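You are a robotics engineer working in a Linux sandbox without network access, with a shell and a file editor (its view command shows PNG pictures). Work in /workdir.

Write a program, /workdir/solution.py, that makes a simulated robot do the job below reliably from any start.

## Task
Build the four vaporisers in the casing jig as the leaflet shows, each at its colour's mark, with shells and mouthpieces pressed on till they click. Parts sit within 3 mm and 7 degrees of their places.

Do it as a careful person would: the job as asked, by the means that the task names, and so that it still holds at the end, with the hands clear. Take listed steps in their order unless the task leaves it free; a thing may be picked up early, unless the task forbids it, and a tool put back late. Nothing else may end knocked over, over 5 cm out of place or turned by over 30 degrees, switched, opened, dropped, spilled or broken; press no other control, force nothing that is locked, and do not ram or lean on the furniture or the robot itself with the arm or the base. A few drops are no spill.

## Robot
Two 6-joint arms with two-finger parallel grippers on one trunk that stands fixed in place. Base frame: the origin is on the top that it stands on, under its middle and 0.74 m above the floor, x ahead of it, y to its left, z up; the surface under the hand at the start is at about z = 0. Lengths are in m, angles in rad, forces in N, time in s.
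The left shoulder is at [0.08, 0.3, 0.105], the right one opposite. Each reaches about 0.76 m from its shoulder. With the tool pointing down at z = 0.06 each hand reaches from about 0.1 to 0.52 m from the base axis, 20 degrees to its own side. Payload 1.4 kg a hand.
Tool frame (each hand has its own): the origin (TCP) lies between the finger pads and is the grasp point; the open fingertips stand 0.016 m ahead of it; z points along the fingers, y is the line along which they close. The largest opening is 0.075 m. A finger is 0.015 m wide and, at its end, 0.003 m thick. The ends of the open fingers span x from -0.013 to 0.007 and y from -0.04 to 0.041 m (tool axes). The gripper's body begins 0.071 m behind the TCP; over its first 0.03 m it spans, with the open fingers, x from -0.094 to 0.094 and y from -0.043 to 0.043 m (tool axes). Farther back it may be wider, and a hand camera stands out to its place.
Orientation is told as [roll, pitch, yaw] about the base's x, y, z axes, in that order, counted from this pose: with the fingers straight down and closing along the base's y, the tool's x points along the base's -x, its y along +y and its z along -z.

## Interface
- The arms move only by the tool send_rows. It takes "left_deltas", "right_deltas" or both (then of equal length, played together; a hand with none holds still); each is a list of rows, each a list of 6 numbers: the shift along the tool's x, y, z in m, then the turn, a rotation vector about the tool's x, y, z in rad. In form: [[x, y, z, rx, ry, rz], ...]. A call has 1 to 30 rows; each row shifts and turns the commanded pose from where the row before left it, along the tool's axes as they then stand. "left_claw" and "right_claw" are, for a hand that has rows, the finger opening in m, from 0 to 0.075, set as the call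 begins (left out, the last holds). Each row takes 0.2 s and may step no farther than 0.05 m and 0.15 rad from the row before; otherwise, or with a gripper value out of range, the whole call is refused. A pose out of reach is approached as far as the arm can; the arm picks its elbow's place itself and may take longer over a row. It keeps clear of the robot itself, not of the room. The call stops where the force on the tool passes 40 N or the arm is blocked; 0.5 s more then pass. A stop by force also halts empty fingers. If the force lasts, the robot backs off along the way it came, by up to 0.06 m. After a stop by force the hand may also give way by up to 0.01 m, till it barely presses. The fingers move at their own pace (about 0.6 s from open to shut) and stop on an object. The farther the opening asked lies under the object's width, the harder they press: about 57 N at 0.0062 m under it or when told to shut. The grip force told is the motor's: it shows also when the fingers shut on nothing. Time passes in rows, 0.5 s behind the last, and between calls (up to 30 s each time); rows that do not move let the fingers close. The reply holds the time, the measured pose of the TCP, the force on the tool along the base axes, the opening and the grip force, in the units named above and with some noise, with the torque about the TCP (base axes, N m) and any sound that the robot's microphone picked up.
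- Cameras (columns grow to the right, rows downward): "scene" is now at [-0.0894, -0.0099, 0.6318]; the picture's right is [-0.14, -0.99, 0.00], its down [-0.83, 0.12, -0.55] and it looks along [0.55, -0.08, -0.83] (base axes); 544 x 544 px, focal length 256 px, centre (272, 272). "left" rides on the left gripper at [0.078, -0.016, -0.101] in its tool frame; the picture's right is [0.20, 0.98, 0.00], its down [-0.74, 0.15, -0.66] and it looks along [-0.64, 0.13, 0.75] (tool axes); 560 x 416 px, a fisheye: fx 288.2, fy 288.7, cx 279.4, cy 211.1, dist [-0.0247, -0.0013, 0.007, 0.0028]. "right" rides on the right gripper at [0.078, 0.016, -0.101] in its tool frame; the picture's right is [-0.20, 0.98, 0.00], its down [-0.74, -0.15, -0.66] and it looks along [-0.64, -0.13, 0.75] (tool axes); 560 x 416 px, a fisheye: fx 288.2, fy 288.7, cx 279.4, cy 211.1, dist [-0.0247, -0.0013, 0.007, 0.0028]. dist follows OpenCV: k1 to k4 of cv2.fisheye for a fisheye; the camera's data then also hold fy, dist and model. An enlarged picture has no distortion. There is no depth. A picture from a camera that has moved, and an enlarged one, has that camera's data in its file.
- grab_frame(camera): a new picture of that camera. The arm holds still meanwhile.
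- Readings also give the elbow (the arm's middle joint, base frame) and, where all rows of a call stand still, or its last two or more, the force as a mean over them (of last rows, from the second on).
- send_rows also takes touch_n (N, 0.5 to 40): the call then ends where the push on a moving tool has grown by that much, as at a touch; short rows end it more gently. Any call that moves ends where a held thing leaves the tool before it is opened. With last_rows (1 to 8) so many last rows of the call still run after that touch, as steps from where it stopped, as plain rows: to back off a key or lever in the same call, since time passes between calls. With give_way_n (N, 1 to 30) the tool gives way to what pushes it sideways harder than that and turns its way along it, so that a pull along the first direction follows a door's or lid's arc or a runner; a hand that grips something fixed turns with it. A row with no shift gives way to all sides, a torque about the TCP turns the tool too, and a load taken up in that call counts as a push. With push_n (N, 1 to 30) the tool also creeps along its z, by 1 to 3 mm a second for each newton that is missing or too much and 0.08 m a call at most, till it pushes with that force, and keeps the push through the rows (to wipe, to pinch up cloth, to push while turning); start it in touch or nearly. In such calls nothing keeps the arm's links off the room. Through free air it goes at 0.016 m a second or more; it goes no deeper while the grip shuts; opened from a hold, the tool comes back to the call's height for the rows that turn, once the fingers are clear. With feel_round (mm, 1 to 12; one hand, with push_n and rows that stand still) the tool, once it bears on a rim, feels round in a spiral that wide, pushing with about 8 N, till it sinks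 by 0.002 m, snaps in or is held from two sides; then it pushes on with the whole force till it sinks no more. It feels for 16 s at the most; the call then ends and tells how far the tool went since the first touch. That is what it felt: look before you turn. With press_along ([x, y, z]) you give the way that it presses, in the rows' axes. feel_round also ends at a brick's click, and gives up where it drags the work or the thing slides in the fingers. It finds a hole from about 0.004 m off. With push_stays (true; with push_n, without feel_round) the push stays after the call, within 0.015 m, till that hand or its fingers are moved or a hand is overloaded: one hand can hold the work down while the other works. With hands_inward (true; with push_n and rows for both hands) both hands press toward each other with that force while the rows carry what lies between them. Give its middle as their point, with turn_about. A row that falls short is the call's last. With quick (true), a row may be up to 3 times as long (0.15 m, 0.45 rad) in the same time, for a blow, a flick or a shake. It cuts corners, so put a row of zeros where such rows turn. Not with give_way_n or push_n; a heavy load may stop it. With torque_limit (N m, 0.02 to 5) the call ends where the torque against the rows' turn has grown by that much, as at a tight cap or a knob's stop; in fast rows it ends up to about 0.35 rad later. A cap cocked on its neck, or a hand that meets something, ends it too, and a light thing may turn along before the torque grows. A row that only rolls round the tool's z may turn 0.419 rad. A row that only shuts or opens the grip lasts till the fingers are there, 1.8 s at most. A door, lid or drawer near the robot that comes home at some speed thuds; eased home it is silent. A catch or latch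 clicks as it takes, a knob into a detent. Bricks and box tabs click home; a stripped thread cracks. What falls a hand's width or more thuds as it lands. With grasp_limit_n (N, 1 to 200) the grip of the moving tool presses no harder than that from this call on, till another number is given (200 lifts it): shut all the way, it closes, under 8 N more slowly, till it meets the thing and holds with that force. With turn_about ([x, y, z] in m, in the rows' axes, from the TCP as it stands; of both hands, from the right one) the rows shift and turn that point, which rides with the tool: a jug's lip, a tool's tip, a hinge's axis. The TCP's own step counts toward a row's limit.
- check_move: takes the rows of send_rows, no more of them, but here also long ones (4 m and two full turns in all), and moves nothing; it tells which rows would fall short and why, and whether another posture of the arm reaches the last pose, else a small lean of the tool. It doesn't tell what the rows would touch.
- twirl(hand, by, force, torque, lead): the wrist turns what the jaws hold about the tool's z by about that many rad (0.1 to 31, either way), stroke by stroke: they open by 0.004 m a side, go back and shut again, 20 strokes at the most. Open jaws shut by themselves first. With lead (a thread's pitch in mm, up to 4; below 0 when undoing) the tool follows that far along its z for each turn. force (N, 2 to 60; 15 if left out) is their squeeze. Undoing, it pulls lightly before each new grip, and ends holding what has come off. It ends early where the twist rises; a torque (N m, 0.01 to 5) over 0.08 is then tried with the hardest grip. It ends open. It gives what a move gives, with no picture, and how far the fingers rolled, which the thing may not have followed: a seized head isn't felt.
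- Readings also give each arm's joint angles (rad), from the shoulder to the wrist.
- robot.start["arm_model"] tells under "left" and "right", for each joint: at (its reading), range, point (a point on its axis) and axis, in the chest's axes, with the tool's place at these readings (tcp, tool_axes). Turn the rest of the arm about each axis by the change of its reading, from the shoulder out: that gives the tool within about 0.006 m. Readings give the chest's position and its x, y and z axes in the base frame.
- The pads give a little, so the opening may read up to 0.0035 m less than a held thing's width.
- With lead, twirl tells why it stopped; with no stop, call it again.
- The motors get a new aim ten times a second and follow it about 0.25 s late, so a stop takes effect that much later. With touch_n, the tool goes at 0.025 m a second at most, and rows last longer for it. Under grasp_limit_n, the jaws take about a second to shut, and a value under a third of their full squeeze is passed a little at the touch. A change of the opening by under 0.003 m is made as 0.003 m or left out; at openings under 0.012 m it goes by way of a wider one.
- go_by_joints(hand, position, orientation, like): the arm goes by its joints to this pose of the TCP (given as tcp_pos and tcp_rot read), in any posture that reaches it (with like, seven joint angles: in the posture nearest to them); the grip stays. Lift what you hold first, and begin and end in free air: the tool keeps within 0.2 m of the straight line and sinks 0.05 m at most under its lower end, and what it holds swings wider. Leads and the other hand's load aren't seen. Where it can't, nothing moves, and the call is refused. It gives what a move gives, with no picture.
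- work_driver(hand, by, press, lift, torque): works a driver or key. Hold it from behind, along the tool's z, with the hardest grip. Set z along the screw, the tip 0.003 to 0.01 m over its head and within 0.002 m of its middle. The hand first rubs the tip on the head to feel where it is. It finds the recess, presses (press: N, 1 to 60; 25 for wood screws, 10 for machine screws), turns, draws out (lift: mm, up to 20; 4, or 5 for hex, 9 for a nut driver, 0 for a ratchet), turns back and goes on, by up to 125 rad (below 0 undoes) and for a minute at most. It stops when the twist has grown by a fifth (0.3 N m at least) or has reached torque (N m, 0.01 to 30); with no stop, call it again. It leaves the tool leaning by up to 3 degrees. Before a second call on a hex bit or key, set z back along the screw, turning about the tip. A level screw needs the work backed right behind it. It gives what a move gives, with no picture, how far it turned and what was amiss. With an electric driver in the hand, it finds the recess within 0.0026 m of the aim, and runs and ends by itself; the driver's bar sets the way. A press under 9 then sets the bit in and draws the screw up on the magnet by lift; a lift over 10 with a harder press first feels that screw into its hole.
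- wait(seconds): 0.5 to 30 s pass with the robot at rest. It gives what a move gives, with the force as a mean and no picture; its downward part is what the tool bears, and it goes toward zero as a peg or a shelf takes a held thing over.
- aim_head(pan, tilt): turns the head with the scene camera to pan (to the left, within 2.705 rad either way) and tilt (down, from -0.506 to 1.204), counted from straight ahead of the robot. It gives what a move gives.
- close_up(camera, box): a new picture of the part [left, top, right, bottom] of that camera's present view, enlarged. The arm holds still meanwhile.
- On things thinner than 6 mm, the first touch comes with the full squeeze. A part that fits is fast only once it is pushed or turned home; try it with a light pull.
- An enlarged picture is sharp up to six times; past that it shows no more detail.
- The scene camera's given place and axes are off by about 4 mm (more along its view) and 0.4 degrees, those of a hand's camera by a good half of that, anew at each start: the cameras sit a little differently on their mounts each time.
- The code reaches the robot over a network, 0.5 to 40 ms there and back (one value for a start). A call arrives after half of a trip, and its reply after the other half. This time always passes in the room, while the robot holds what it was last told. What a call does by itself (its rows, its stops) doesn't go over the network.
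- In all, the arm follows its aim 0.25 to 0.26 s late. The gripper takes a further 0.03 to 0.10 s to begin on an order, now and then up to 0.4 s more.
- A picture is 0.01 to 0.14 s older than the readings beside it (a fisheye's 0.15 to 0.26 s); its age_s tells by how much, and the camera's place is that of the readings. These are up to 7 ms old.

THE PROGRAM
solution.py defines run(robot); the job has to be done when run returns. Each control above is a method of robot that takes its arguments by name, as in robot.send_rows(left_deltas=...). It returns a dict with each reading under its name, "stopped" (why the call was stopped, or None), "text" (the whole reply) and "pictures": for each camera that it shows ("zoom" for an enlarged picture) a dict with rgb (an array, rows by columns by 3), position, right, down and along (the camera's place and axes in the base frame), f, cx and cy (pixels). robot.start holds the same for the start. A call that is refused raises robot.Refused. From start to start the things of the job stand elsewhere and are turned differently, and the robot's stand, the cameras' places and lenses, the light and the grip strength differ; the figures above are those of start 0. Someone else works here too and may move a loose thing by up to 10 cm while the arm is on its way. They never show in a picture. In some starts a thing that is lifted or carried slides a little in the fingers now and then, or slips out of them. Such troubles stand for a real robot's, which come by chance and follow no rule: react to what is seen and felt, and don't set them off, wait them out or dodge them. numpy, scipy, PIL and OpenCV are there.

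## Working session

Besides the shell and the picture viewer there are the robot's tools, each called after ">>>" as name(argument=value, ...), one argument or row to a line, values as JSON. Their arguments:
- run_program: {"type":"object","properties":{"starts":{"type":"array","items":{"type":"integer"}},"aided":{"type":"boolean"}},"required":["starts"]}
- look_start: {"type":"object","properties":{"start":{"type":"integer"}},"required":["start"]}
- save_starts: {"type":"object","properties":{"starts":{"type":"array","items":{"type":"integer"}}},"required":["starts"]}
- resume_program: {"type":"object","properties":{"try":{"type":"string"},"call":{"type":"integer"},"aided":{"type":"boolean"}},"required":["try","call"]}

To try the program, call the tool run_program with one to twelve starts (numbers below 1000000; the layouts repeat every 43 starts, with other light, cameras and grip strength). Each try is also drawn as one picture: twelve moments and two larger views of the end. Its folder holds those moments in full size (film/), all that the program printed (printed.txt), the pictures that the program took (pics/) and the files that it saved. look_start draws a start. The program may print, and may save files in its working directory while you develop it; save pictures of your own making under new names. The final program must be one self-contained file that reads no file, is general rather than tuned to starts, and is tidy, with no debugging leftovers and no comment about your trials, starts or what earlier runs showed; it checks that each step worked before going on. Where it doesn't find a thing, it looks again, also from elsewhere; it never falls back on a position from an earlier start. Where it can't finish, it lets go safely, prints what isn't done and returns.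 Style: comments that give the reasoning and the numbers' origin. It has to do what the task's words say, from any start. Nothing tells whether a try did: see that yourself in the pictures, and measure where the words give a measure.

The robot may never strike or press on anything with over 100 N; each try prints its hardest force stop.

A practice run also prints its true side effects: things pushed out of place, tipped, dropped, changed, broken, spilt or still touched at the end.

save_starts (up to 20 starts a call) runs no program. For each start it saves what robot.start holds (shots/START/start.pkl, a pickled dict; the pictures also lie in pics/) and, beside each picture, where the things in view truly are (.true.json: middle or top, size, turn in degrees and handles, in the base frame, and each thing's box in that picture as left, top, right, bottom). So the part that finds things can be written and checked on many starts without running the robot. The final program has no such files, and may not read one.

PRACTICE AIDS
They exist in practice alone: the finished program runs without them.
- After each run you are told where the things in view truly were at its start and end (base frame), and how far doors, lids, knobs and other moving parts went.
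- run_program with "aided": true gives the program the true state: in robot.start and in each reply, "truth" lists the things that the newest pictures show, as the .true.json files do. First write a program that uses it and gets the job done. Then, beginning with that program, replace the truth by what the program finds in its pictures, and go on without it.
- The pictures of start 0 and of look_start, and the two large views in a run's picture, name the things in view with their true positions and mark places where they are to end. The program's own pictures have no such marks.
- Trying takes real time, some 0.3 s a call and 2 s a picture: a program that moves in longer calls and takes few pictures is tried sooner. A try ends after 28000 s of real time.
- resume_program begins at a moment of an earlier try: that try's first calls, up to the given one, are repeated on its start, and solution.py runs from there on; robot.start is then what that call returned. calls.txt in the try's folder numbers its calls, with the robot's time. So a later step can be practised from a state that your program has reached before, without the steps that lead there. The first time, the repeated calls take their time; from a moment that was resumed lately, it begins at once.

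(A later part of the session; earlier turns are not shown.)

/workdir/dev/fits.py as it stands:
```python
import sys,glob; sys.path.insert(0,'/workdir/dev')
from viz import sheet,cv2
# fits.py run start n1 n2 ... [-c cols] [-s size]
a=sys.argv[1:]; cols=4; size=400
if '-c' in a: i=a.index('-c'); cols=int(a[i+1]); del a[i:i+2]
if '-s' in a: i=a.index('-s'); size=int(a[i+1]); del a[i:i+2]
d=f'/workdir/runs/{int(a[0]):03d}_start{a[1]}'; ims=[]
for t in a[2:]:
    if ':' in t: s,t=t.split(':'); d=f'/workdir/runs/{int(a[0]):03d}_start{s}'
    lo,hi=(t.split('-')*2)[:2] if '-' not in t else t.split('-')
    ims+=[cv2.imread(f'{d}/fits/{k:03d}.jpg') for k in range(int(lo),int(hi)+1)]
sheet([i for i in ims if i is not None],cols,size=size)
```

```bash
cd /workdir; grep -E "MOVE|REPLAN|TROUBLE|doubt|scene;|found|   [!?] " runs/021_start8/dev.txt | cut -c1-150 | awk '$1>600' | head -70
```

```text
 625 1105 MOVE purple shell left cost 2.7 width 38 height 60 lean 54 via tilt 0 at [190.  55.]
 665 1182 MOVE purple shell right cost 0.5 width 24 height 60 lean 12 final
 727 1279    ! heard: snap
 741 1304    #103 scene; missing []
 741 1313 MOVE top seal left cost 1.6 width 10 height 10 lean 12 final
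 773 1364 MOVE top seal right cost 1.6 width 10 height 10 lean 12 final
 806 1413 MOVE top seal right cost 1.6 width 10 height 10 lean 12 final
 838 1465 MOVE top seal right cost 1.5 width 10 height 10 lean 6 final
 873 1521    #124 scene; missing []
 873 1544 MOVE yellow mouthpiece right cost 3.8 width 38 height 9 lean 72 via tilt 24 at [ 411. -314.]
 913 1605 MOVE yellow mouthpiece right cost 0.5 width 10 height 27 lean 12 final
 953 1658    ! heard: snap
 956 1678 MOVE purple mouthpiece right cost 3.9 width 38 height 9 lean 72 via tilt 24 at [194. -71.]
1004 1763 MOVE purple mouthpiece right cost 0.2 width 10 height 27 lean 12 final
1042 1818    ! heard: snap
1046 1835 MOVE blue mouthpiece left cost 6.1 width 38 height 9 lean 150 via tilt 111 at [183. -52.]
1081 1893 MOVE blue mouthpiece right cost 4.3 width 38 height 9 lean 60 via tilt 24 at [ 239. -236.]
1124 1967 MOVE blue mouthpiece right cost 1.0 width 38 height 9 lean 12 final
1210 2172 TROUBLE the blue shell is no longer in its place
1210 2177 REPLAN blue mouthpiece right cost 1.8 width 38 height 0 lean 12 via tilt 0 at [ 235. -230.]
1218 2198    ! stopped in row 11 (right hand): the force on the tool passed its limit at 48 N (the readings are from after the stop); the commanded po
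1218 2198 TROUBLE the right arm stopped on its way: stopped in row 11 (right hand): the force on the tool passed its limit at 48 N (the readings are f
1218 2203 REPLAN blue mouthpiece right cost 1.8 width 38 height 0 lean 12 via tilt 0 at [ 235. -230.]
1223 2216    ! stopped in row 2 (right hand): the force on the tool passed its limit at 46 N (the readings are from after the stop); the commanded pos
1223 2216 TROUBLE the right arm stopped on its way: stopped in row 2 (right hand): the force on the tool passed its limit at 46 N (the readings are fr
1223 2221 REPLAN blue mouthpiece right cost 1.8 width 38 height 0 lean 12 via tilt 0 at [ 235. -230.]
1229 2235    ! stopped in row 2 (right hand): the force on the tool passed its limit at 44 N (the readings are from after the stop); the commanded pos
1229 2235 TROUBLE the right arm stopped on its way: stopped in row 2 (right hand): the force on the tool passed its limit at 44 N (the readings are fr
1230 2238    ! stopped in row 2 (right hand): the force on the tool changed by as much as was asked; the commanded pose now lies on the row's line, as
1237 2255    doubt blue shell 0.00 154 (0.0 0.0 -0.0)mm (0.0 -0.0 0.0)deg
1237 2255    doubt purple mouthpiece 0.59 69 (1.4 -0.5 -1.4)mm (0.1 0.8 -0.5)deg
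1247 2274    #169 scene; missing ['blue end cap', 'core', 'blue shell', 'top seal', 'blue mouthpiece']
1254 2291    #170 scene; missing ['blue end cap', 'core', 'blue shell', 'top seal', 'blue mouthpiece']
1270 2307    #171 scene; missing ['blue end cap', 'core', 'blue shell', 'top seal', 'blue mouthpiece']
1278 2320    #172 scene; missing ['blue end cap', 'core', 'blue shell', 'top seal', 'blue mouthpiece']
1284 2330    #173 scene; missing ['blue end cap', 'core', 'blue shell', 'top seal', 'blue mouthpiece']
1291 2337    #174 scene; missing ['blue end cap', 'core', 'blue shell', 'top seal', 'blue mouthpiece']
1296 2358 found top seal [520. 150.  12.] tilt 159 askew
1296 2358    #175 scene; missing ['blue end cap', 'core', 'blue shell', 'blue mouthpiece']
1309 2371    #176 scene; missing ['blue end cap', 'core', 'blue shell', 'blue mouthpiece']
1314 2381    #177 scene; missing ['blue end cap', 'core', 'blue shell', 'blue mouthpiece']
1319 2387    #178 scene; missing ['blue end cap', 'core', 'blue shell', 'blue mouthpiece']
1327 2399    #179 scene; missing ['blue end cap', 'core', 'blue shell', 'blue mouthpiece']
1327 2400 TROUBLE no end cap that is still needed can be found
1333 2414    doubt top seal 0.29 83 (1.5 -0.5 1.0)mm (-0.0 0.5 -2.1)deg
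1343 2433    #184 scene; missing ['blue end cap', 'core', 'blue shell', 'top seal', 'blue mouthpiece']
1353 2444 TROUBLE no free way for the left arm
1366 2475    #189 scene; missing ['blue end cap', 'core', 'blue shell', 'top seal', 'blue mouthpiece']
1371 2486 found blue shell [ 255. -189.   51.] tilt 18 askew
1371 2486    #190 scene; missing ['blue end cap', 'core', 'top seal', 'blue mouthpiece']
1382 2496    #191 scene; missing ['blue end cap', 'core', 'top seal', 'blue mouthpiece']
1386 2505    #192 scene; missing ['blue end cap', 'core', 'top seal', 'blue mouthpiece']
1392 2512    #193 scene; missing ['blue end cap', 'core', 'top seal', 'blue mouthpiece']
1395 2516    #194 scene; missing ['blue end cap', 'core', 'top seal', 'blue mouthpiece']
1399 2525    #195 scene; missing ['blue end cap', 'core', 'top seal', 'blue mouthpiece']
1407 2533    #196 scene; missing ['blue end cap', 'core', 'top seal', 'blue mouthpiece']
1409 2537    #197 scene; missing ['blue end cap', 'core', 'top seal', 'blue mouthpiece']
1415 2551    #198 scene; missing ['blue end cap', 'core', 'top seal', 'blue mouthpiece']
1423 2559    #199 scene; missing ['blue end cap', 'core', 'top seal', 'blue mouthpiece']
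1423 2559 TROUBLE no end cap that is still needed can be found
1428 2571    doubt blue shell 0.50 163 (-0.0 6.5 -2.9)mm (4.2 -2.2 -7.3)deg
1428 2571    doubt purple mouthpiece 0.59 69 (1.4 -0.5 -1.4)mm (-0.0 0.8 -0.6)deg
1436 2580    #202 scene; missing ['core', 'top seal', 'blue mouthpiece']
1442 2585    doubt blue end cap 0.00 95 (0.0 -0.0 -0.0)mm (-0.0 -0.0 0.0)deg
1442 2588    #203 scene; missing ['blue end cap', 'core', 'top seal', 'blue mouthpiece']
1455 2600    #204 scene; missing ['blue end cap', 'core', 'top seal', 'blue mouthpiece']
1460 2608 found blue end cap [ 263. -178.    9.] tilt 179 
1460 2611    #205 scene; missing ['core', 'top seal', 'blue mouthpiece']
1467 2616    #206 scene; missing ['core', 'top seal', 'blue mouthpiece']
1473 2624    #207 scene; missing ['core', 'top seal', 'blue mouthpiece']
```

```bash
cd /workdir; export OMP_NUM_THREADS=1 OPENBLAS_NUM_THREADS=1; awk '$1>=1124 && $1<=1231' runs/021_start8/dev.txt | cut -c1-150 | grep -v -E "CK|jig |base|sink" | head -90; grep -n "aim sup" runs/021_start8/dev.txt | awk -F'#' '{print $2}' | tail -12 | cut -c1-4 | tr '\n' ' '
```

```text
1124 1961    #150 blue mouthpiece sup 0.88 n 210
1124 1961    sharp 0.77 surprise 1.5 (-0.1 -0.5 -1.0)mm (-0.2 -0.3 -2.4)deg
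1124 1967 MOVE blue mouthpiece right cost 1.0 width 38 height 9 lean 12 final
1134 1980    #151 blue mouthpiece sup 0.93 n 228
1134 1980    sharp 0.81 surprise 1.3 (0.8 -0.7 -0.3)mm (-0.2 -0.1 0.4)deg
1137 1984    closing (0.2 0.1 -0.6)mm (-0.1 -0.1 0.1)deg [-0.6  0.4 -0.2]
1138 1986    width 36.5 of 38.0 58.0 [0.03 0.06 0.28]
1140 1993    in hand (-1.0 -0.2 -0.2)mm (0.4 -0.1 0.1)deg step (-1.0 -0.2 -0.2)mm (0.4 -0.1 0.1)deg sharp 0.77
1140 1993    #152 held sup 0.90 n 216
1140 1994    carry 12 rows, top 214
1144 2004    in hand (-0.3 -0.1 -0.1)mm (0.0 1.9 -0.5)deg step (0.7 0.1 0.0)mm (-0.3 2.0 -0.6)deg sharp 0.55
1144 2004    #153 aim sup 0.97 n 428 sup 0.85 n 216 sup 0.94 n 274
1146 2010    in hand (-0.5 -0.0 0.2)mm (-0.1 1.8 -0.3)deg step (0.5 0.2 0.3)mm (-0.4 1.9 -0.4)deg sharp 0.55
1146 2010    #154 aim sup 0.98 n 431 sup 0.82 n 216 sup 0.95 n 236
1149 2016    peck 0 (-0.3 0.7 7.0)mm (0.1 -0.2 -0.1)deg [-0.3 -1.1 -0.8]
1151 2020    lowered True lip 5.0 (0.8 -0.6 4.0)mm (-0.2 -0.4 -0.1)deg [0.8 0.9 4.5]
1153 2029    still 0.80 0.59 37 moved 0.85 0.62 40 (-0.1 -0.2 1.0)mm (0.4 -0.2 -0.2)deg
1153 2029    in hand (-0.9 0.0 0.1)mm (-0.1 1.1 -0.1)deg step (0.1 0.2 0.3)mm (-0.5 1.2 -0.1)deg sharp 0.59
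1153 2029    #155 aim sup 0.98 n 428 sup 0.80 n 216 sup 0.96 n 232
1154 2031    peck 1 (-0.1 -0.5 7.3)mm (-0.2 -0.0 0.0)deg [0.1 0.7 0.7]
1158 2037    lowered True lip 5.0 (0.8 -1.1 2.9)mm (-0.4 -0.3 0.1)deg [1.2 1.6 5.9]
1159 2042    in hand (-0.6 -0.0 0.2)mm (-0.2 2.0 -0.2)deg step (0.4 0.2 0.4)mm (-0.5 2.0 -0.3)deg sharp 0.61
1159 2042    #156 aim sup 0.98 n 430 sup 0.85 n 215 sup 0.96 n 236
1163 2047    peck 2 (0.1 0.8 6.8)mm (-0.0 0.1 -0.0)deg [0.  0.6 0.3]
1166 2054    lowered True lip 5.0 (0.5 0.0 2.9)mm (-0.1 0.1 -0.0)deg [1.8 1.2 5.1]
1169 2061    peck 3 (-0.3 -1.5 7.1)mm (-0.1 -0.0 0.1)deg [-1.  -0.5 -1. ]
1172 2069    lowered True lip 5.0 (-0.1 -2.4 2.5)mm (-0.1 -0.0 0.1)deg [0.7 1.1 5.2]
1174 2071       press (-2.5 -0.0 1.9)mm (0.0 0.0 0.0)deg [-0.9 -1.3  7.1] []
1175 2074       press (-3.4 0.1 1.3)mm (0.0 0.0 0.0)deg [-1.2 -0.5 11.8] []
1176 2078       press (-3.1 0.1 0.9)mm (0.0 0.0 0.0)deg [-0.3  0.4 16.6] []
1177 2080       press (-4.0 -0.7 -0.0)mm (0.0 0.0 0.0)deg [ 0.2 -0.4 21.7] []
1178 2084       press (-4.5 -2.0 -1.6)mm (0.0 0.0 0.0)deg [-0.7 -0.2 24.4] []
1179 2087       press (-5.5 -2.4 -3.6)mm (0.0 0.0 0.0)deg [ 0.5 -2.1 25.1] []
1180 2090       press (-5.8 -2.7 -5.7)mm (0.0 0.0 0.0)deg [ 0.1 -0.7 26.4] []
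1182 2093       press (-6.3 -2.7 -6.2)mm (0.0 0.0 0.0)deg [-0.4 -0.7 31.5] []
1183 2097       press (-6.7 -2.6 -6.7)mm (0.0 0.0 0.0)deg [-1.  -1.7 35.8] []
1186 2111    in hand (-0.0 -0.0 0.2)mm (-0.0 3.4 -0.0)deg step (1.0 0.2 0.4)mm (-0.4 3.5 -0.1)deg sharp 0.64
1186 2112    #157 aim sup 0.97 n 430 sup 0.84 n 218 sup 0.96 n 203
1190 2121    peck 4 (-1.4 0.3 7.5)mm (0.1 0.3 0.2)deg [-1.2 -0.7  3.8]
1191 2123    lowered True lip 5.0 (-0.9 -0.2 6.3)mm (0.1 0.4 0.2)deg [-0.7  0.8 11.1]
1194 2131    peck 5 (0.9 0.1 7.2)mm (0.1 0.1 0.1)deg [0.  1.5 5.6]
1195 2133    lowered True lip 5.0 (0.7 -0.8 6.4)mm (0.1 0.1 0.1)deg [-0.2  1.1  9.5]
1197 2140    in hand (0.0 -0.1 0.2)mm (-0.1 3.6 -0.1)deg step (1.0 0.1 0.4)mm (-0.5 3.7 -0.1)deg sharp 0.63
1197 2140    #158 aim sup 0.97 n 430 sup 0.85 n 217 sup 0.97 n 199
1199 2144    peck 6 (0.8 2.4 6.8)mm (0.1 -0.2 0.1)deg [ 0.1  1.6 -0.5]
1200 2147    lowered True lip 5.0 (0.2 2.3 5.3)mm (0.2 -0.1 0.2)deg [1.7 0.8 6.7]
1205 2158    peck 7 (-0.9 -1.5 7.1)mm (0.0 -0.2 -0.3)deg [-2.  -0.5 -0.4]
1206 2160    lowered True lip 5.0 (0.1 -2.5 5.3)mm (-0.1 -0.2 -0.3)deg [0.  0.5 4.4]
1208 2166    in hand (0.0 -0.0 0.2)mm (-0.1 3.3 -0.1)deg step (1.0 0.2 0.3)mm (-0.4 3.4 -0.2)deg sharp 0.64
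1208 2166    #159 aim sup 0.97 n 425 sup 0.86 n 218 sup 0.19 n 240
1210 2172 TROUBLE the blue shell is no longer in its place
1210 2177 REPLAN blue mouthpiece right cost 1.8 width 38 height 0 lean 12 via tilt 0 at [ 235. -230.]
1210 2188    carry 11 rows, top 199
1218 2198    ! stopped in row 11 (right hand): the force on the tool passed its limit at 48 N (the readings are from after the stop); the commanded po
1218 2198 TROUBLE the right arm stopped on its way: stopped in row 11 (right hand): the force on the tool passed its limit at 48 N (the readings are f
1218 2203 REPLAN blue mouthpiece right cost 1.8 width 38 height 0 lean 12 via tilt 0 at [ 235. -230.]
1218 2212    carry 2 rows, top 69
1223 2216    ! stopped in row 2 (right hand): the force on the tool passed its limit at 46 N (the readings are from after the stop); the commanded pos
1223 2216 TROUBLE the right arm stopped on its way: stopped in row 2 (right hand): the force on the tool passed its limit at 46 N (the readings are fr
1223 2221 REPLAN blue mouthpiece right cost 1.8 width 38 height 0 lean 12 via tilt 0 at [ 235. -230.]
1223 2232    carry 2 rows, top 69
1229 2235    ! stopped in row 2 (right hand): the force on the tool passed its limit at 44 N (the readings are from after the stop); the commanded pos
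1229 2235 TROUBLE the right arm stopped on its way: stopped in row 2 (right hand): the force on the tool passed its limit at 44 N (the readings are fr
1230 2238    ! stopped in row 2 (right hand): the force on the tool changed by as much as was asked; the commanded pose now lies on the row's line, as
132  140  141  153  154  155  156  157  158  159  246  247  
```

```bash
cd /workdir; export OMP_NUM_THREADS=1 OPENBLAS_NUM_THREADS=1; python3 dev/fits.py 021 8 152-159 -c 4 -s 460; awk '$1>=1143 && $1<=1210' runs/021_start8/dev.txt | grep -E "base|sink" | cut -c1-110 | head -40; grep -h -B1 -A14 "does not go home" runs/021_start[567]/dev.txt | grep TROUBLE
```

```text
1144 2004    base (-0.1 -0.3 -1.1)mm (0.8 0.6 -0.1)deg
1146 2010    base (-0.1 -0.2 -1.1)mm (0.8 0.7 -0.2)deg
1150 2018       sink 3.0 (-0.5 -0.8 -2.6)mm (-0.4 0.2 -0.1)deg [ 0.6 -0.1  0.8]
1151 2020       sink 4.5 (-0.6 -0.6 -3.0)mm (-0.4 0.2 -0.1)deg [0.8 0.9 4.5]
1153 2029    base (-0.1 -0.3 -1.1)mm (0.9 0.7 -0.0)deg
1156 2033       sink 3.0 (-0.0 0.2 -2.4)mm (-0.1 0.2 0.0)deg [-0.9 -1.2  0.2]
1157 2035       sink 4.5 (-0.7 -0.4 -3.2)mm (-0.2 0.3 0.1)deg [2.2 1.3 3.4]
1158 2037       sink 6.0 (-1.0 -0.7 -4.1)mm (-0.3 0.4 0.1)deg [1.2 1.6 5.9]
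1159 2042    base (0.0 -0.1 -1.0)mm (0.8 0.7 0.5)deg
1164 2049       sink 3.0 (-0.7 -0.0 -1.8)mm (0.1 0.0 -0.0)deg [0.6 0.4 0.4]
1165 2052       sink 4.5 (-0.7 0.2 -3.5)mm (0.1 0.0 0.1)deg [1.7 1.2 2.6]
1166 2054       sink 6.0 (-1.1 -0.3 -4.1)mm (0.1 0.1 -0.0)deg [1.8 1.2 5.1]
1170 2064       sink 3.0 (-0.6 0.5 -2.7)mm (0.1 0.1 0.1)deg [-0.4 -0.1  0.5]
1171 2066       sink 4.5 (-0.5 0.4 -3.9)mm (0.1 0.1 0.1)deg [ 0.9 -0.5  1.4]
1172 2069       sink 6.0 (-1.1 -0.0 -4.5)mm (-0.0 0.1 0.1)deg [0.7 1.1 5.2]
1186 2112    base (-0.5 -0.3 -1.1)mm (1.2 0.3 0.7)deg
1191 2123       sink 3.0 (-0.4 -0.1 -0.7)mm (0.4 -0.1 0.2)deg [-0.7  0.8 11.1]
1195 2133       sink 3.0 (-0.7 0.1 -0.6)mm (0.1 -0.1 0.1)deg [-0.2  1.1  9.5]
1197 2140    base (1.9 -1.3 1.4)mm (1.3 0.2 1.2)deg
1200 2147       sink 3.0 (-0.0 0.2 -1.7)mm (-0.1 -0.2 0.2)deg [1.7 0.8 6.7]
1206 2160       sink 3.0 (-0.2 -0.3 -1.7)mm (-0.2 0.1 -0.3)deg [0.  0.5 4.4]
1208 2166    base (1.2 -1.2 0.7)mm (0.2 0.3 0.1)deg
1794 3078 TROUBLE the purple mouthpiece does not go home
1107 1905 TROUBLE the red shell does not go home
2166 3655 TROUBLE the yellow mouthpiece does not go home
1155 2045 TROUBLE the yellow mouthpiece does not go home
```

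View /tmp/m.png

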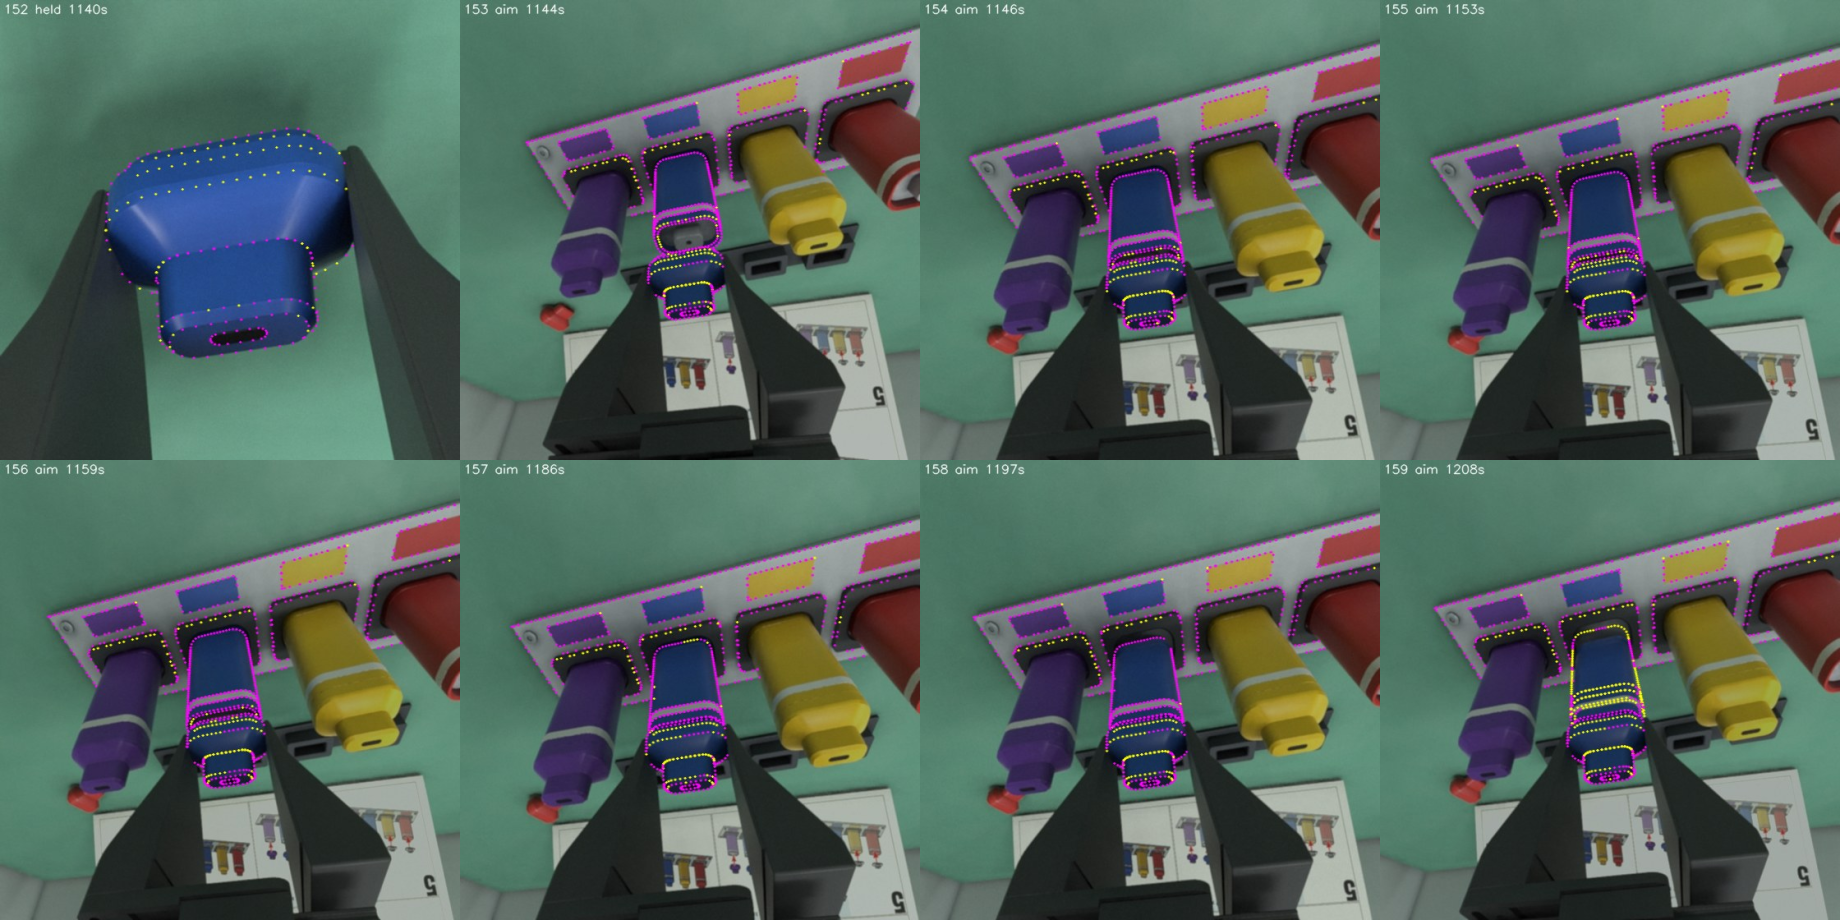

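```bash
cd /workdir && wc -l src/*.py && cat src/i_hands.py
```

```text
   113 src/a_geom.py
   103 src/b_shape.py
   187 src/c_parts.py
   271 src/d_view.py
   109 src/devlog.py
   296 src/e_find.py
   390 src/f_arm.py
   437 src/g_plan.py
   322 src/h_bench.py
   397 src/i_hands.py
   167 src/j_job.py
  2792 total
from h_bench import *  # DEV


# ---------------------------------------------------------------------------
# Handling: taking a part, setting it down, and building it in.
# ---------------------------------------------------------------------------
# Where a part that catches on an edge is tried next, in mm along and across the camera's
# view. Along it the pictures tell least.
PECKS = np.array([(0, 0), (0, 0), (1.2, 0), (-1.2, 0), (0, 0.9), (0, -0.9), (2.3, 0), (-2.3, 0),
                  (1.2, 1.2), (-1.2, -1.2), (1.2, -1.2), (-1.2, 1.2)]) * MM


class Hands(Bench):
    # -- Loose parts ------------------------------------------------------------

    def fit_loose(self, arm, part, margin):
        view = arm.look(apply(part.T, part.shape.corners), margin)
        T, others = part.T, self.near(part.middle, part)
        if not part.kind.symmetric:
            marks = [facing(view, part, arm.find(view, part.shape, way, part.doubt, others, trust=np.inf),
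                            others + arm.screens()) for way in (T, T @ HALF_TURN)]
            dev.say("   facing %.2f %.2f" % tuple(marks))  # DEV
            T = T @ HALF_TURN if marks[1] > marks[0] + 0.03 else T
        fit = arm.find(view, part.shape, T, part.doubt, others, trust=0.75)
        if part.kind is SHELL and band_wrong(view, part, fit.world, others + arm.screens()):
            T = fit.world @ shift(z=LENGTH * MM) @ pose(rx(np.pi))
            fit = arm.find(view, part.shape, T, part.doubt, others, trust=np.inf)
        dev.fit(view, fit, part.name)  # DEV
        dev.say("   sharp %.2f surprise %.1f" % (fit.sharpness, fit.surprise), dev.six(gap(T, fit.world)))  # DEV
        return fit

    def sight(self, arm, part, margin=16 * MM, least=0.45):
        """Finds where this arm will meet a loose part. One that lies as was thought mostly has a support
        of 0.75 or more; otherwise it is sought all round that place, in any pose. If nothing better
        turns up, the `least` will do: white on white, half of an outline is not to be seen."""
        believed = Thing(part.name, part.shape, part.T)
        fit = self.fit_loose(arm, part, margin)
        if fit.support < 0.75:
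            view = arm.look(apply(part.T, part.shape.corners), 70 * MM)
            for askew in (False, True):
                part.lose(believed.middle)
                self.search(view, self.robot_screens() + arm.screens(), norm(believed.middle - view.C[:3, 3]), [part], askew)
                dev.scene(view, [part], self.parts)  # DEV
                if part.T is not None:
                    fit = max(fit, self.fit_loose(arm, part, margin), key=lambda f: f.sharpness)
                if fit.support > 0.75:
                    break
        if fit.support < least:
            self.distrust(part, believed)
            raise Trouble(f"the {part.name} is not where it was seen")
        part.T, part.doubt = fit.world, fit.doubt + spread(1, 0.5)

    # -- The part in the hand ---------------------------------------------------

    def feel_load(self, arm, view, others):
        """Measures how the held part sits in the fingers; True if it is seen there.

        It can slide down between them, and swing a little about the line that they close along. But
        it seldom does, while glossy sides and a white ground often make a wrong pose fit fairly well:
        so the pose that it had is given up only for one that fits clearly better.
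        """
        M, back = inv(arm.mount), inv(view.C)
        others = [(t.shape, back @ t.T) for t in others] + [(arm.screens()[0].shape, M)]
        pinch, R = TIP / 2 * UP, turn6(M[:3, :3])
        down = np.r_[-arm.tool[2, :3] * [1, 0, 1], 0, 0, 0]

        def fit_from(start, T, shifts, turns, slide, slack):
            lever = np.eye(6)
            lever[:3, 3:] = -skew(T[:3, 3] - pinch)
            prior = lever @ spread(shifts, turns) @ lever.T + np.outer(down, down) * slide ** 2
            return Fit(view, arm.load, M @ T, R @ prior @ R.T, others, slack, M @ start)

        def swung(degrees):
            return shift(*pinch) @ pose(ry(degrees * DEG)) @ shift(*-pinch) @ arm.in_hand

        # Each fit is tied to the grip, since errors along the line of sight would add up from fit to fit.
        tries = ((1 * MM,) if arm.seen_well else (1 * MM, 2 * MM, 5 * MM))
        fit = max((fit_from(arm.in_hand, arm.gripped, [1, 0.5, 1], [1, 2, 1], MM, slack) for slack in tries),
                  key=lambda f: f.evidence)
        if fit.support < 0.8:
            starts = [nudge(arm.in_hand, down * by * MM) for by in (0, 2, 4, 8)] + [swung(a) for a in (-7, 7)]
            moved = max((fit_from(T, arm.in_hand, [1.5, 0.5, 1.5], [1, 5, 1], 5 * MM, slack)
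                         for T in starts for slack in (2 * MM, 6 * MM)[:1 + (T is starts[0])]), key=lambda f: f.evidence)
            dev.say("   still %.2f %.2f %.0f moved %.2f %.2f %.0f" % (fit.support, fit.sharpness, fit.evidence, moved.support, moved.sharpness, moved.evidence), dev.six(gap(fit.T, moved.T)))  # DEV
            if moved.support > 0.6 and moved.evidence > fit.evidence + 0.15 * max(fit.count, 100):
                fit, arm.gripped, arm.seen_well = moved, arm.mount @ moved.T, 0.0
        dev.say("   in hand", dev.six(gap(arm.gripped, arm.mount @ fit.T)), "step", dev.six(gap(arm.in_hand, arm.mount @ fit.T)), "sharp %.2f" % fit.sharpness)  # DEV
        view.load_fit = fit  # DEV
        seen = fit.support > (0.35 if arm.seen_well else 0.5)
        if seen and fit.sharpness > arm.seen_well - 0.12:
            arm.in_hand, arm.seen_well = arm.mount @ fit.T, max(arm.seen_well, fit.sharpness)
        return seen

    def check_load(self, arm):
        view = arm.look(apply(arm.carried, arm.load.corners), 14 * MM)
        seen = self.feel_load(arm, view, self.near(arm.tool[:3, 3]))
        dev.fit(view, view.load_fit, "held")  # DEV
        return seen

    @staticmethod
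    def shifted(move, times=1):
        """Whether the part has moved in the fingers by more than the move's clearances allow for."""
        return not move.begun and not within(move.G, inv(move.arm.in_hand), TIP * UP, times * 4 * MM, times * 6)

    def take(self, move):
        """Grips and lifts a part; leaves it alone if it turns out to lie otherwise than was planned for."""
        arm, part, planned = move.arm, move.part, move.part.T
        tool = planned @ move.G
        try:
            self.go(arm, tool @ shift(z=-BACK), tool, shift(z=LIFT) @ tool, opening=move.opening)
        except Barred:
            return
        self.sight(arm, part)
        if not within(planned, part.T, part.shape.centre, 7 * MM, 9):
            return
        tool = part.T @ move.G
        blocked = (arm.line(tool @ shift(z=-0.8 * BACK), tool @ shift(z=-2 * MM), step=8 * MM) or norm(arm.force) > 9
                   or arm.settle(tool, 0.7 * MM))
        if not blocked:
            pinched = inv(arm.tool) @ part.T @ shift(z=move.height)
            dev.say("   closing", dev.six(gap(inv(move.G), inv(arm.tool) @ part.T)), arm.force)  # DEV
            arm.stay(opening=0.0, grasp_limit_n=part.kind.squeeze)
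        width = arm.read("gripper_width")
        dev.say("   width %.1f of %.1f" % (width / MM, move.width / MM), arm.read("grasp_force"), arm.force)  # DEV
        if blocked or not move.width / 2 < width < move.width + 3 * MM:
            arm.stay(opening=move.opening)
            arm.line(arm.tool @ shift(z=-BACK), step=8 * MM, rest=1)
            part.doubt = part.doubt + spread([2, 2, 0], [0, 0, 2])
            raise Trouble(f"the fingers missed the {part.name}")
        # The jaws have centred the part and squared it up between them.
        meant = inv(move.G) @ shift(z=move.height)
        arm.gripped = arm.in_hand = nudge(meant, gap(meant, pinched) * [1, 0, 1, 0, 1, 0]) @ shift(z=-move.height)
        arm.held, arm.seen_well = part, 0.0
        if not move.begun:
            arm.line(shift(z=LIFT) @ arm.tool, step=8 * MM, rest=1)
            if not self.check_load(arm):
                raise Trouble(f"the {part.name} does not sit in the fingers as it should")

    @staticmethod
    def let_go(move):
        arm = move.arm
        move.part.T, arm.held = arm.carried, None
        arm.stay(opening=move.release)
        if arm.read("gripper_width") < move.release - 2 * MM:  # a finger bears on something and would drag it along
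            arm.stay(opening=move.width + 2 * MM)
        arm.line(arm.tool @ shift(z=-BACK), step=8 * MM, rest=1)

    def set_down(self, move):
        """Lowers the held part till it touches, lets it go, and sees how it has come to rest."""
        arm, part = move.arm, move.part
        tool = move.target @ inv(arm.in_hand)
        self.go(arm, shift(z=LIFT) @ tool, tool)
        height = 3 * MM if self.check_load(arm) else LIFT
        if self.shifted(move):
            return
        dev.checkpoint("over place " + part.name, self)  # DEV
        over = shift(z=height) @ move.target @ inv(arm.in_hand)
        if not (arm.line(over, step=8 * MM) or norm(arm.force) > 9 or arm.settle(over, 1.5 * MM)):
            arm.sink(arm.tool, np.arange(2 * MM, height + 12 * MM, 1.5 * MM), 2.5)
        arm.ease()
        self.let_go(move)
        part.T, part.doubt, part.clicked = move.rest, spread([2.5, 2.5, 0.7], [1, 1, 4]), False
        self.sight(arm, part, 25 * MM, 0.35)

    def abandon(self, arm):
        """The last resort: lowers the held part onto whatever is under it, and opens the hand."""
        part = arm.held
        low = min(apply(arm.carried, arm.load.corners)[:, 2].min(), arm.tool[2, 3])
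        arm.line(shift(z=-low - 5 * MM) @ arm.tool, step=5 * MM, touch_n=8)
        arm.held = None
        part.lose(arm.carried[:3, 3])
        arm.stay(opening=arm.read("gripper_width") + 12 * MM)
        arm.line(shift(z=LIFT) @ arm.tool @ shift(z=-BACK), step=8 * MM, rest=1)

    # -- Parts in the jig -------------------------------------------------------

    def view_nest(self, arm, nest, points):
        """A picture with the jig in it, which tells where the camera truly is. Returns it with the
        move from true poses to the poses that this arm has to go to for them."""
        view = arm.look(np.vstack([points, nest.T[:3, 3]]), 42 * MM)
        fit = arm.find(view, JIG, self.jig.T, np.zeros((6, 6)), self.things(self.jig))
        view.jig_fit = fit  # DEV
        dev.say("   jig", dev.six(gap(self.jig.T, fit.world)), "sd", dev.six(np.sqrt(np.diag(fit.doubt))))  # DEV
        local = fit.world @ inv(self.jig.T) if fit.support > 0.5 else np.eye(4)
        view.C = inv(local) @ view.C
        view.screens = [Thing(t.name, t.shape, inv(local) @ t.T) for t in arm.screens()]
        return view, local

    def measure(self, view, nest, part, T, doubt, slack=4 * MM):
        """Fits a part that stands in a nest; doubt is in its own axes."""
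        inside = nest.parts[2] if part.kind is SEAL else None
        others = [Thing(t.name, open_shell(t.paint), t.T) if t is inside else t for t in self.near(T[:3, 3], part)]
        R = turn6(T[:3, :3])
        fit = locate(view, part.shape, T, R @ doubt @ R.T + spread(0.25, 0.15), others + view.screens, slack)
        fit.mark = facing(view, part, fit, others + view.screens) if part.kind is CORE else 0.0
        return fit

    def seated(self, view, nest, part):
        """Whether a part sits in its place in the nest; if so, notes just how."""
        kind, seat = part.kind, nest.seats(part.kind)[0]
        doubt = spread([0.8, 0.6, 0.8], [0.6, 0.6, 1.5]) if kind is CORE else spread(1, [0.7, 0.7, 2.5])
        fit = self.measure(view, nest, part, seat, doubt)
        dev.fit(view, [view.jig_fit, fit], "built")  # DEV
        dev.say("   built", dev.own(seat, fit.world), "mark %.2f" % fit.mark, dev.truth(part.name))  # DEV
        # Much of a core's outline is white on white.
        if fit.support < (0.42 if kind is CORE else 0.55) or not within(seat, fit.world, part.shape.centre, 3.5 * MM, 6):
            return False
        if shows_through(view, part.shape, fit, self.jig, self.near(seat[:3, 3], part) + view.screens) > 0.55:
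            return False
        if kind is CORE and fit.mark < max(self.measure(view, nest, part, seat @ HALF_TURN, doubt).mark - 0.1, -0.5):
            return False
        part.T = shift(z=seat[2, 3] - fit.world[2, 3]) @ fit.world
        part.doubt = spread([0.5, 0.5, 0.8], [0.3, 0.3, 0.8])
        return True

    def refit(self, view, nest, base, move):
        """The pose of a built part that the held one is about to go onto."""
        if move.part.kind is SHELL and base.kind is CAP and move.arm.carried[2, 3] < 45 * MM:
            return base.T  # close under the shell too little of the cap is seen
        fit = self.measure(view, nest, base, base.T, base.doubt)
        view.fits.append(fit)  # DEV
        dev.say("   base", dev.six(gap(base.T, fit.world)))  # DEV
        if fit.count > 80 and fit.support < 0.3 and not move.begun:
            dev.fit(view, view.fits, "aim")  # DEV
            raise Trouble(f"the {base.name} is no longer in its place")
        if base.kind is CAP and fit.support > 0.7:  # it has 1.5 mm of play in the nest, and may have been pushed
            base.T = shift(z=base.T[2, 3] - fit.world[2, 3]) @ fit.world
        return fit.world if fit.support > 0.55 else base.T

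    def aim(self, move, nest, lips):
        """Looks at the held part and at what it goes onto. For each of the lips, returns the pose
        that this arm has to bring it down towards for it to pass."""
        arm, kind = move.arm, move.part.kind
        view, local = self.view_nest(arm, nest, apply(arm.carried, arm.load.corners))
        if not self.feel_load(arm, view, self.near(nest.T[:3, 3])):
            raise Trouble(f"the {move.part.name} does not sit in the fingers as it should")
        view.fits = [view.jig_fit, view.load_fit]  # DEV
        goals = {}
        for lip in lips:
            edge = nest.T @ shift(z=lip)
            # A shell goes over the core, which may lean, and only then onto the cap.
            base = next((part for part in nest.parts[2::-1] if kind is not SHELL or lip > 0.02 or part.kind is CAP), None)
            if base:
                edge = self.refit(view, nest, base, move) @ shift(z=kind.level + lip - base.kind.level)
            goals[lip] = local @ shift(z=edge[2, 3] - lip - nest.T[2, 3]) @ nest.under(edge, move.target)
        dev.fit(view, view.fits, "aim")  # DEV
        return goals

    @staticmethod
    def fingers_down(move, lip):
        """The height of the held part at which the opened fingers come level with the lip."""
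        fingers = placed(inv(move.arm.in_hand), hand_balls(move.release, 1))
        return lip - (fingers[:, 2] - fingers[:, 3]).min()

    def depths(self, move, lip):
        """The steps down from 2 mm over a lip: short ones past it, then on till the part must have met
        its seat. Fingers that open inside the shell wedge in it, so with a seal they stay over its rim."""
        kind, end = move.part.kind, -4.5 * MM
        if lip != kind.lips[-1]:
            end = lip - 7.5 * MM
        elif kind is SEAL:
            end = max(self.fingers_down(move, lip) + MM, -MM)
        steps, total = np.r_[3, 4.5, 6, 8:30:2] * MM, lip + 2 * MM - end
        return [*steps[steps < total - 0.7 * MM], total]

    @staticmethod
    def press(arm, point):
        """Presses harder and harder till it clicks; True if it has. Such fits take up to 30 N."""
        for _ in range(14):
            if "snap" in arm.sounds or arm.force[2] > 34 or arm.bear(point, 4):
                break
            dev.say("      press", dev.six(gap(pose(arm.carried[:3, :3], point), arm.carried)), arm.force.round(1), arm.sounds)  # DEV
        return "snap" in arm.sounds

    def pass_lip(self, move, nest, goals, lips):
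        """Brings the held part down past the first of its lips; past the last, on till it is home."""
        arm, kind = move.arm, move.part.kind
        lip, last, presses = lips[0], len(lips) == 1, 0
        for tried, peck in enumerate(PECKS):
            height = gap(goals[lip], arm.carried)[2]
            if tried == 0 and height < lip - 2 * MM:  # it was gripped where it already stood
                met = not last or arm.sink(arm.tool, np.arange(2 * MM, max(height, 0) + 5 * MM, 2 * MM))
            else:
                if height < lip - 2 * MM:
                    arm.line(shift(z=lip - height) @ arm.tool, step=4 * MM)
                guard = dict(touch_n=12) if height > lip + 30 * MM else {}
                if arm.line(shift(z=lip + 4 * MM) @ goals[lip] @ inv(arm.in_hand), step=5 * MM, rest=1, **guard):
                    break
                if tried < 2 or tried % 2 == 0:
                    goals.update(self.aim(move, nest, lips))
                    if self.shifted(move, 2):
                        break
                along = unit((goals[lip] - arm.camera())[:3, 3] * [1, 1, 0])
                offset = peck[0] * along + peck[1] * np.cross(UP, along) + (lip + 2 * MM) * UP
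                over = shift(*offset) @ goals[lip] @ inv(arm.in_hand)
                if arm.line(over) or arm.settle(over):
                    break
                dev.say("   peck", tried, dev.own(goals[lip], arm.carried), arm.force)  # DEV
                met = arm.sink(over, self.depths(move, lip), 3.5 if last else 6)
            height = gap(goals[lip], arm.carried)[2]
            dev.say("   lowered", met, "lip %.1f" % (lip / MM), dev.own(goals[lip], arm.carried), arm.force)  # DEV
            # Heights are seen to about 2 mm, so a stop that is less far past the lip may be on it.
            past = lip - 4 * MM
            if last:
                past = min(lip - 2.3 * MM, (2.6 if kind.clicks and tried < 4 and not move.begun else 5) * MM)
            if kind is CAP and tried:  # the fingers may have stopped it, on the nest's rim
                past = max(past, self.fingers_down(move, lip) + MM)
            if not met or height < past:
                if not last and met:
                    arm.ease()
                if not (last and kind.clicks) or self.press(arm, goals[lip][:3, 3]):
                    return
                presses += 1
            arm.ease()
            if presses == 2:
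                break
        raise Trouble(f"the {move.part.name} does not go home")

    def build_in(self, move, nest):
        """Puts the held part in its place, lets it go and checks it."""
        arm, part, kind = move.arm, move.part, move.part.kind
        if not move.begun:
            self.go(arm, shift(z=kind.rise + HOVER) @ move.target @ inv(arm.in_hand))
        dev.checkpoint("hover " + part.name, self)  # DEV
        try:
            goals = self.aim(move, nest, kind.lips)
            if self.shifted(move):
                return
            arm.sounds = []
            for k in range(len(kind.lips)):
                self.pass_lip(move, nest, goals, kind.lips[k:])
        except Trouble:
            nest.doubtful = True
            if arm.held:
                arm.ease()
                height = gap(move.target, arm.carried)[2]
                # Pulled off again, it might take the others along; let go, it finds its own way straight.
                if kind.clicks and not move.begun and height < 0.8 * kind.lips[0] - 2 * MM:
                    self.let_go(move)
                    part.lose()
                else:
                    arm.line(shift(z=kind.rise + HOVER - height) @ arm.tool, step=6 * MM, rest=1)
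            raise
        part.clicked = kind.clicks
        arm.ease()
        dev.versus(arm, "in")  # DEV
        self.let_go(move)
        view, _ = self.view_nest(arm, nest, apply(move.target, part.shape.corners))
        if not self.seated(view, nest, part):
            nest.doubtful = True
            part.lose()
            raise Trouble(f"the {part.name} is not seen in its place")
        nest.parts.append(part)
        dev.checkpoint("built " + part.name, self)  # DEV

    def inspect(self, nest):
        """Finds out with a hand's camera what truly stands in a nest. A part is taken to have left
        its place only if two views say so."""
        kind = nest.kind or MOUTHPIECE
        corners = apply(nest.seats(kind)[0], next(iter(kind.shapes.values())).corners)
        points = np.vstack([corners[::len(corners) // 30], apply(self.jig.T, JIG.points[::40])])
        others = [t for t in self.things(self.jig) if t not in nest.parts]
        for last in (False, True):
            arm = self.go_and_see(corners.mean(0), (0.17, 0.22), points, self.rng.random(len(points)), others)
            if arm is None:
                raise Trouble("no hand can look at the jig")
            view, _ = self.view_nest(arm, nest, corners)
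            part = next((p for p in self.missing() if nest.takes(p)), None)
            if part and self.on_its_way(view, nest, part):
                break
            if not nest.parts or self.seated(view, nest, nest.parts[-1]):
                if part is None or last:
                    break
            elif last:
                nest.parts.pop().lose()
                while nest.parts and not self.seated(view, nest, nest.parts[-1]):
                    nest.parts.pop().lose()
        nest.doubtful = False

    def on_its_way(self, view, nest, part):
        """Seeks a missing part in its seat and on the way down to it; True if it is there."""
        kind = part.kind
        if self.seated(view, nest, part):
            if part.clicked or not kind.clicks:
                nest.parts.append(part)
            return True
        heights = np.arange(3 * MM, kind.lips[0] + 4 * MM, (3 + 3 * (kind is SHELL)) * MM)
        ways = [pose(rx(a * DEG)) @ turn for a in ((0,) if kind is SHELL else (0, 15, -15))
                for turn in [np.eye(4), HALF_TURN][:2 - kind.symmetric]]
        fits = [self.measure(view, nest, part, nest.seats(kind)[0] @ shift(z=height) @ way, spread(2.5, 6), 5 * MM)
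                for height in heights for way in ways]
        fit = max(fits, key=lambda f: f.sharpness + f.mark)
        dev.fit(view, fit, "on its way")  # DEV
        dev.say("   at", dev.own(nest.seats(kind)[0], fit.world))  # DEV
        if fit.support > 0.7:
            part.T, part.doubt, part.clicked = fit.world, spread(1.5, 2), False
        return fit.support > 0.7
```

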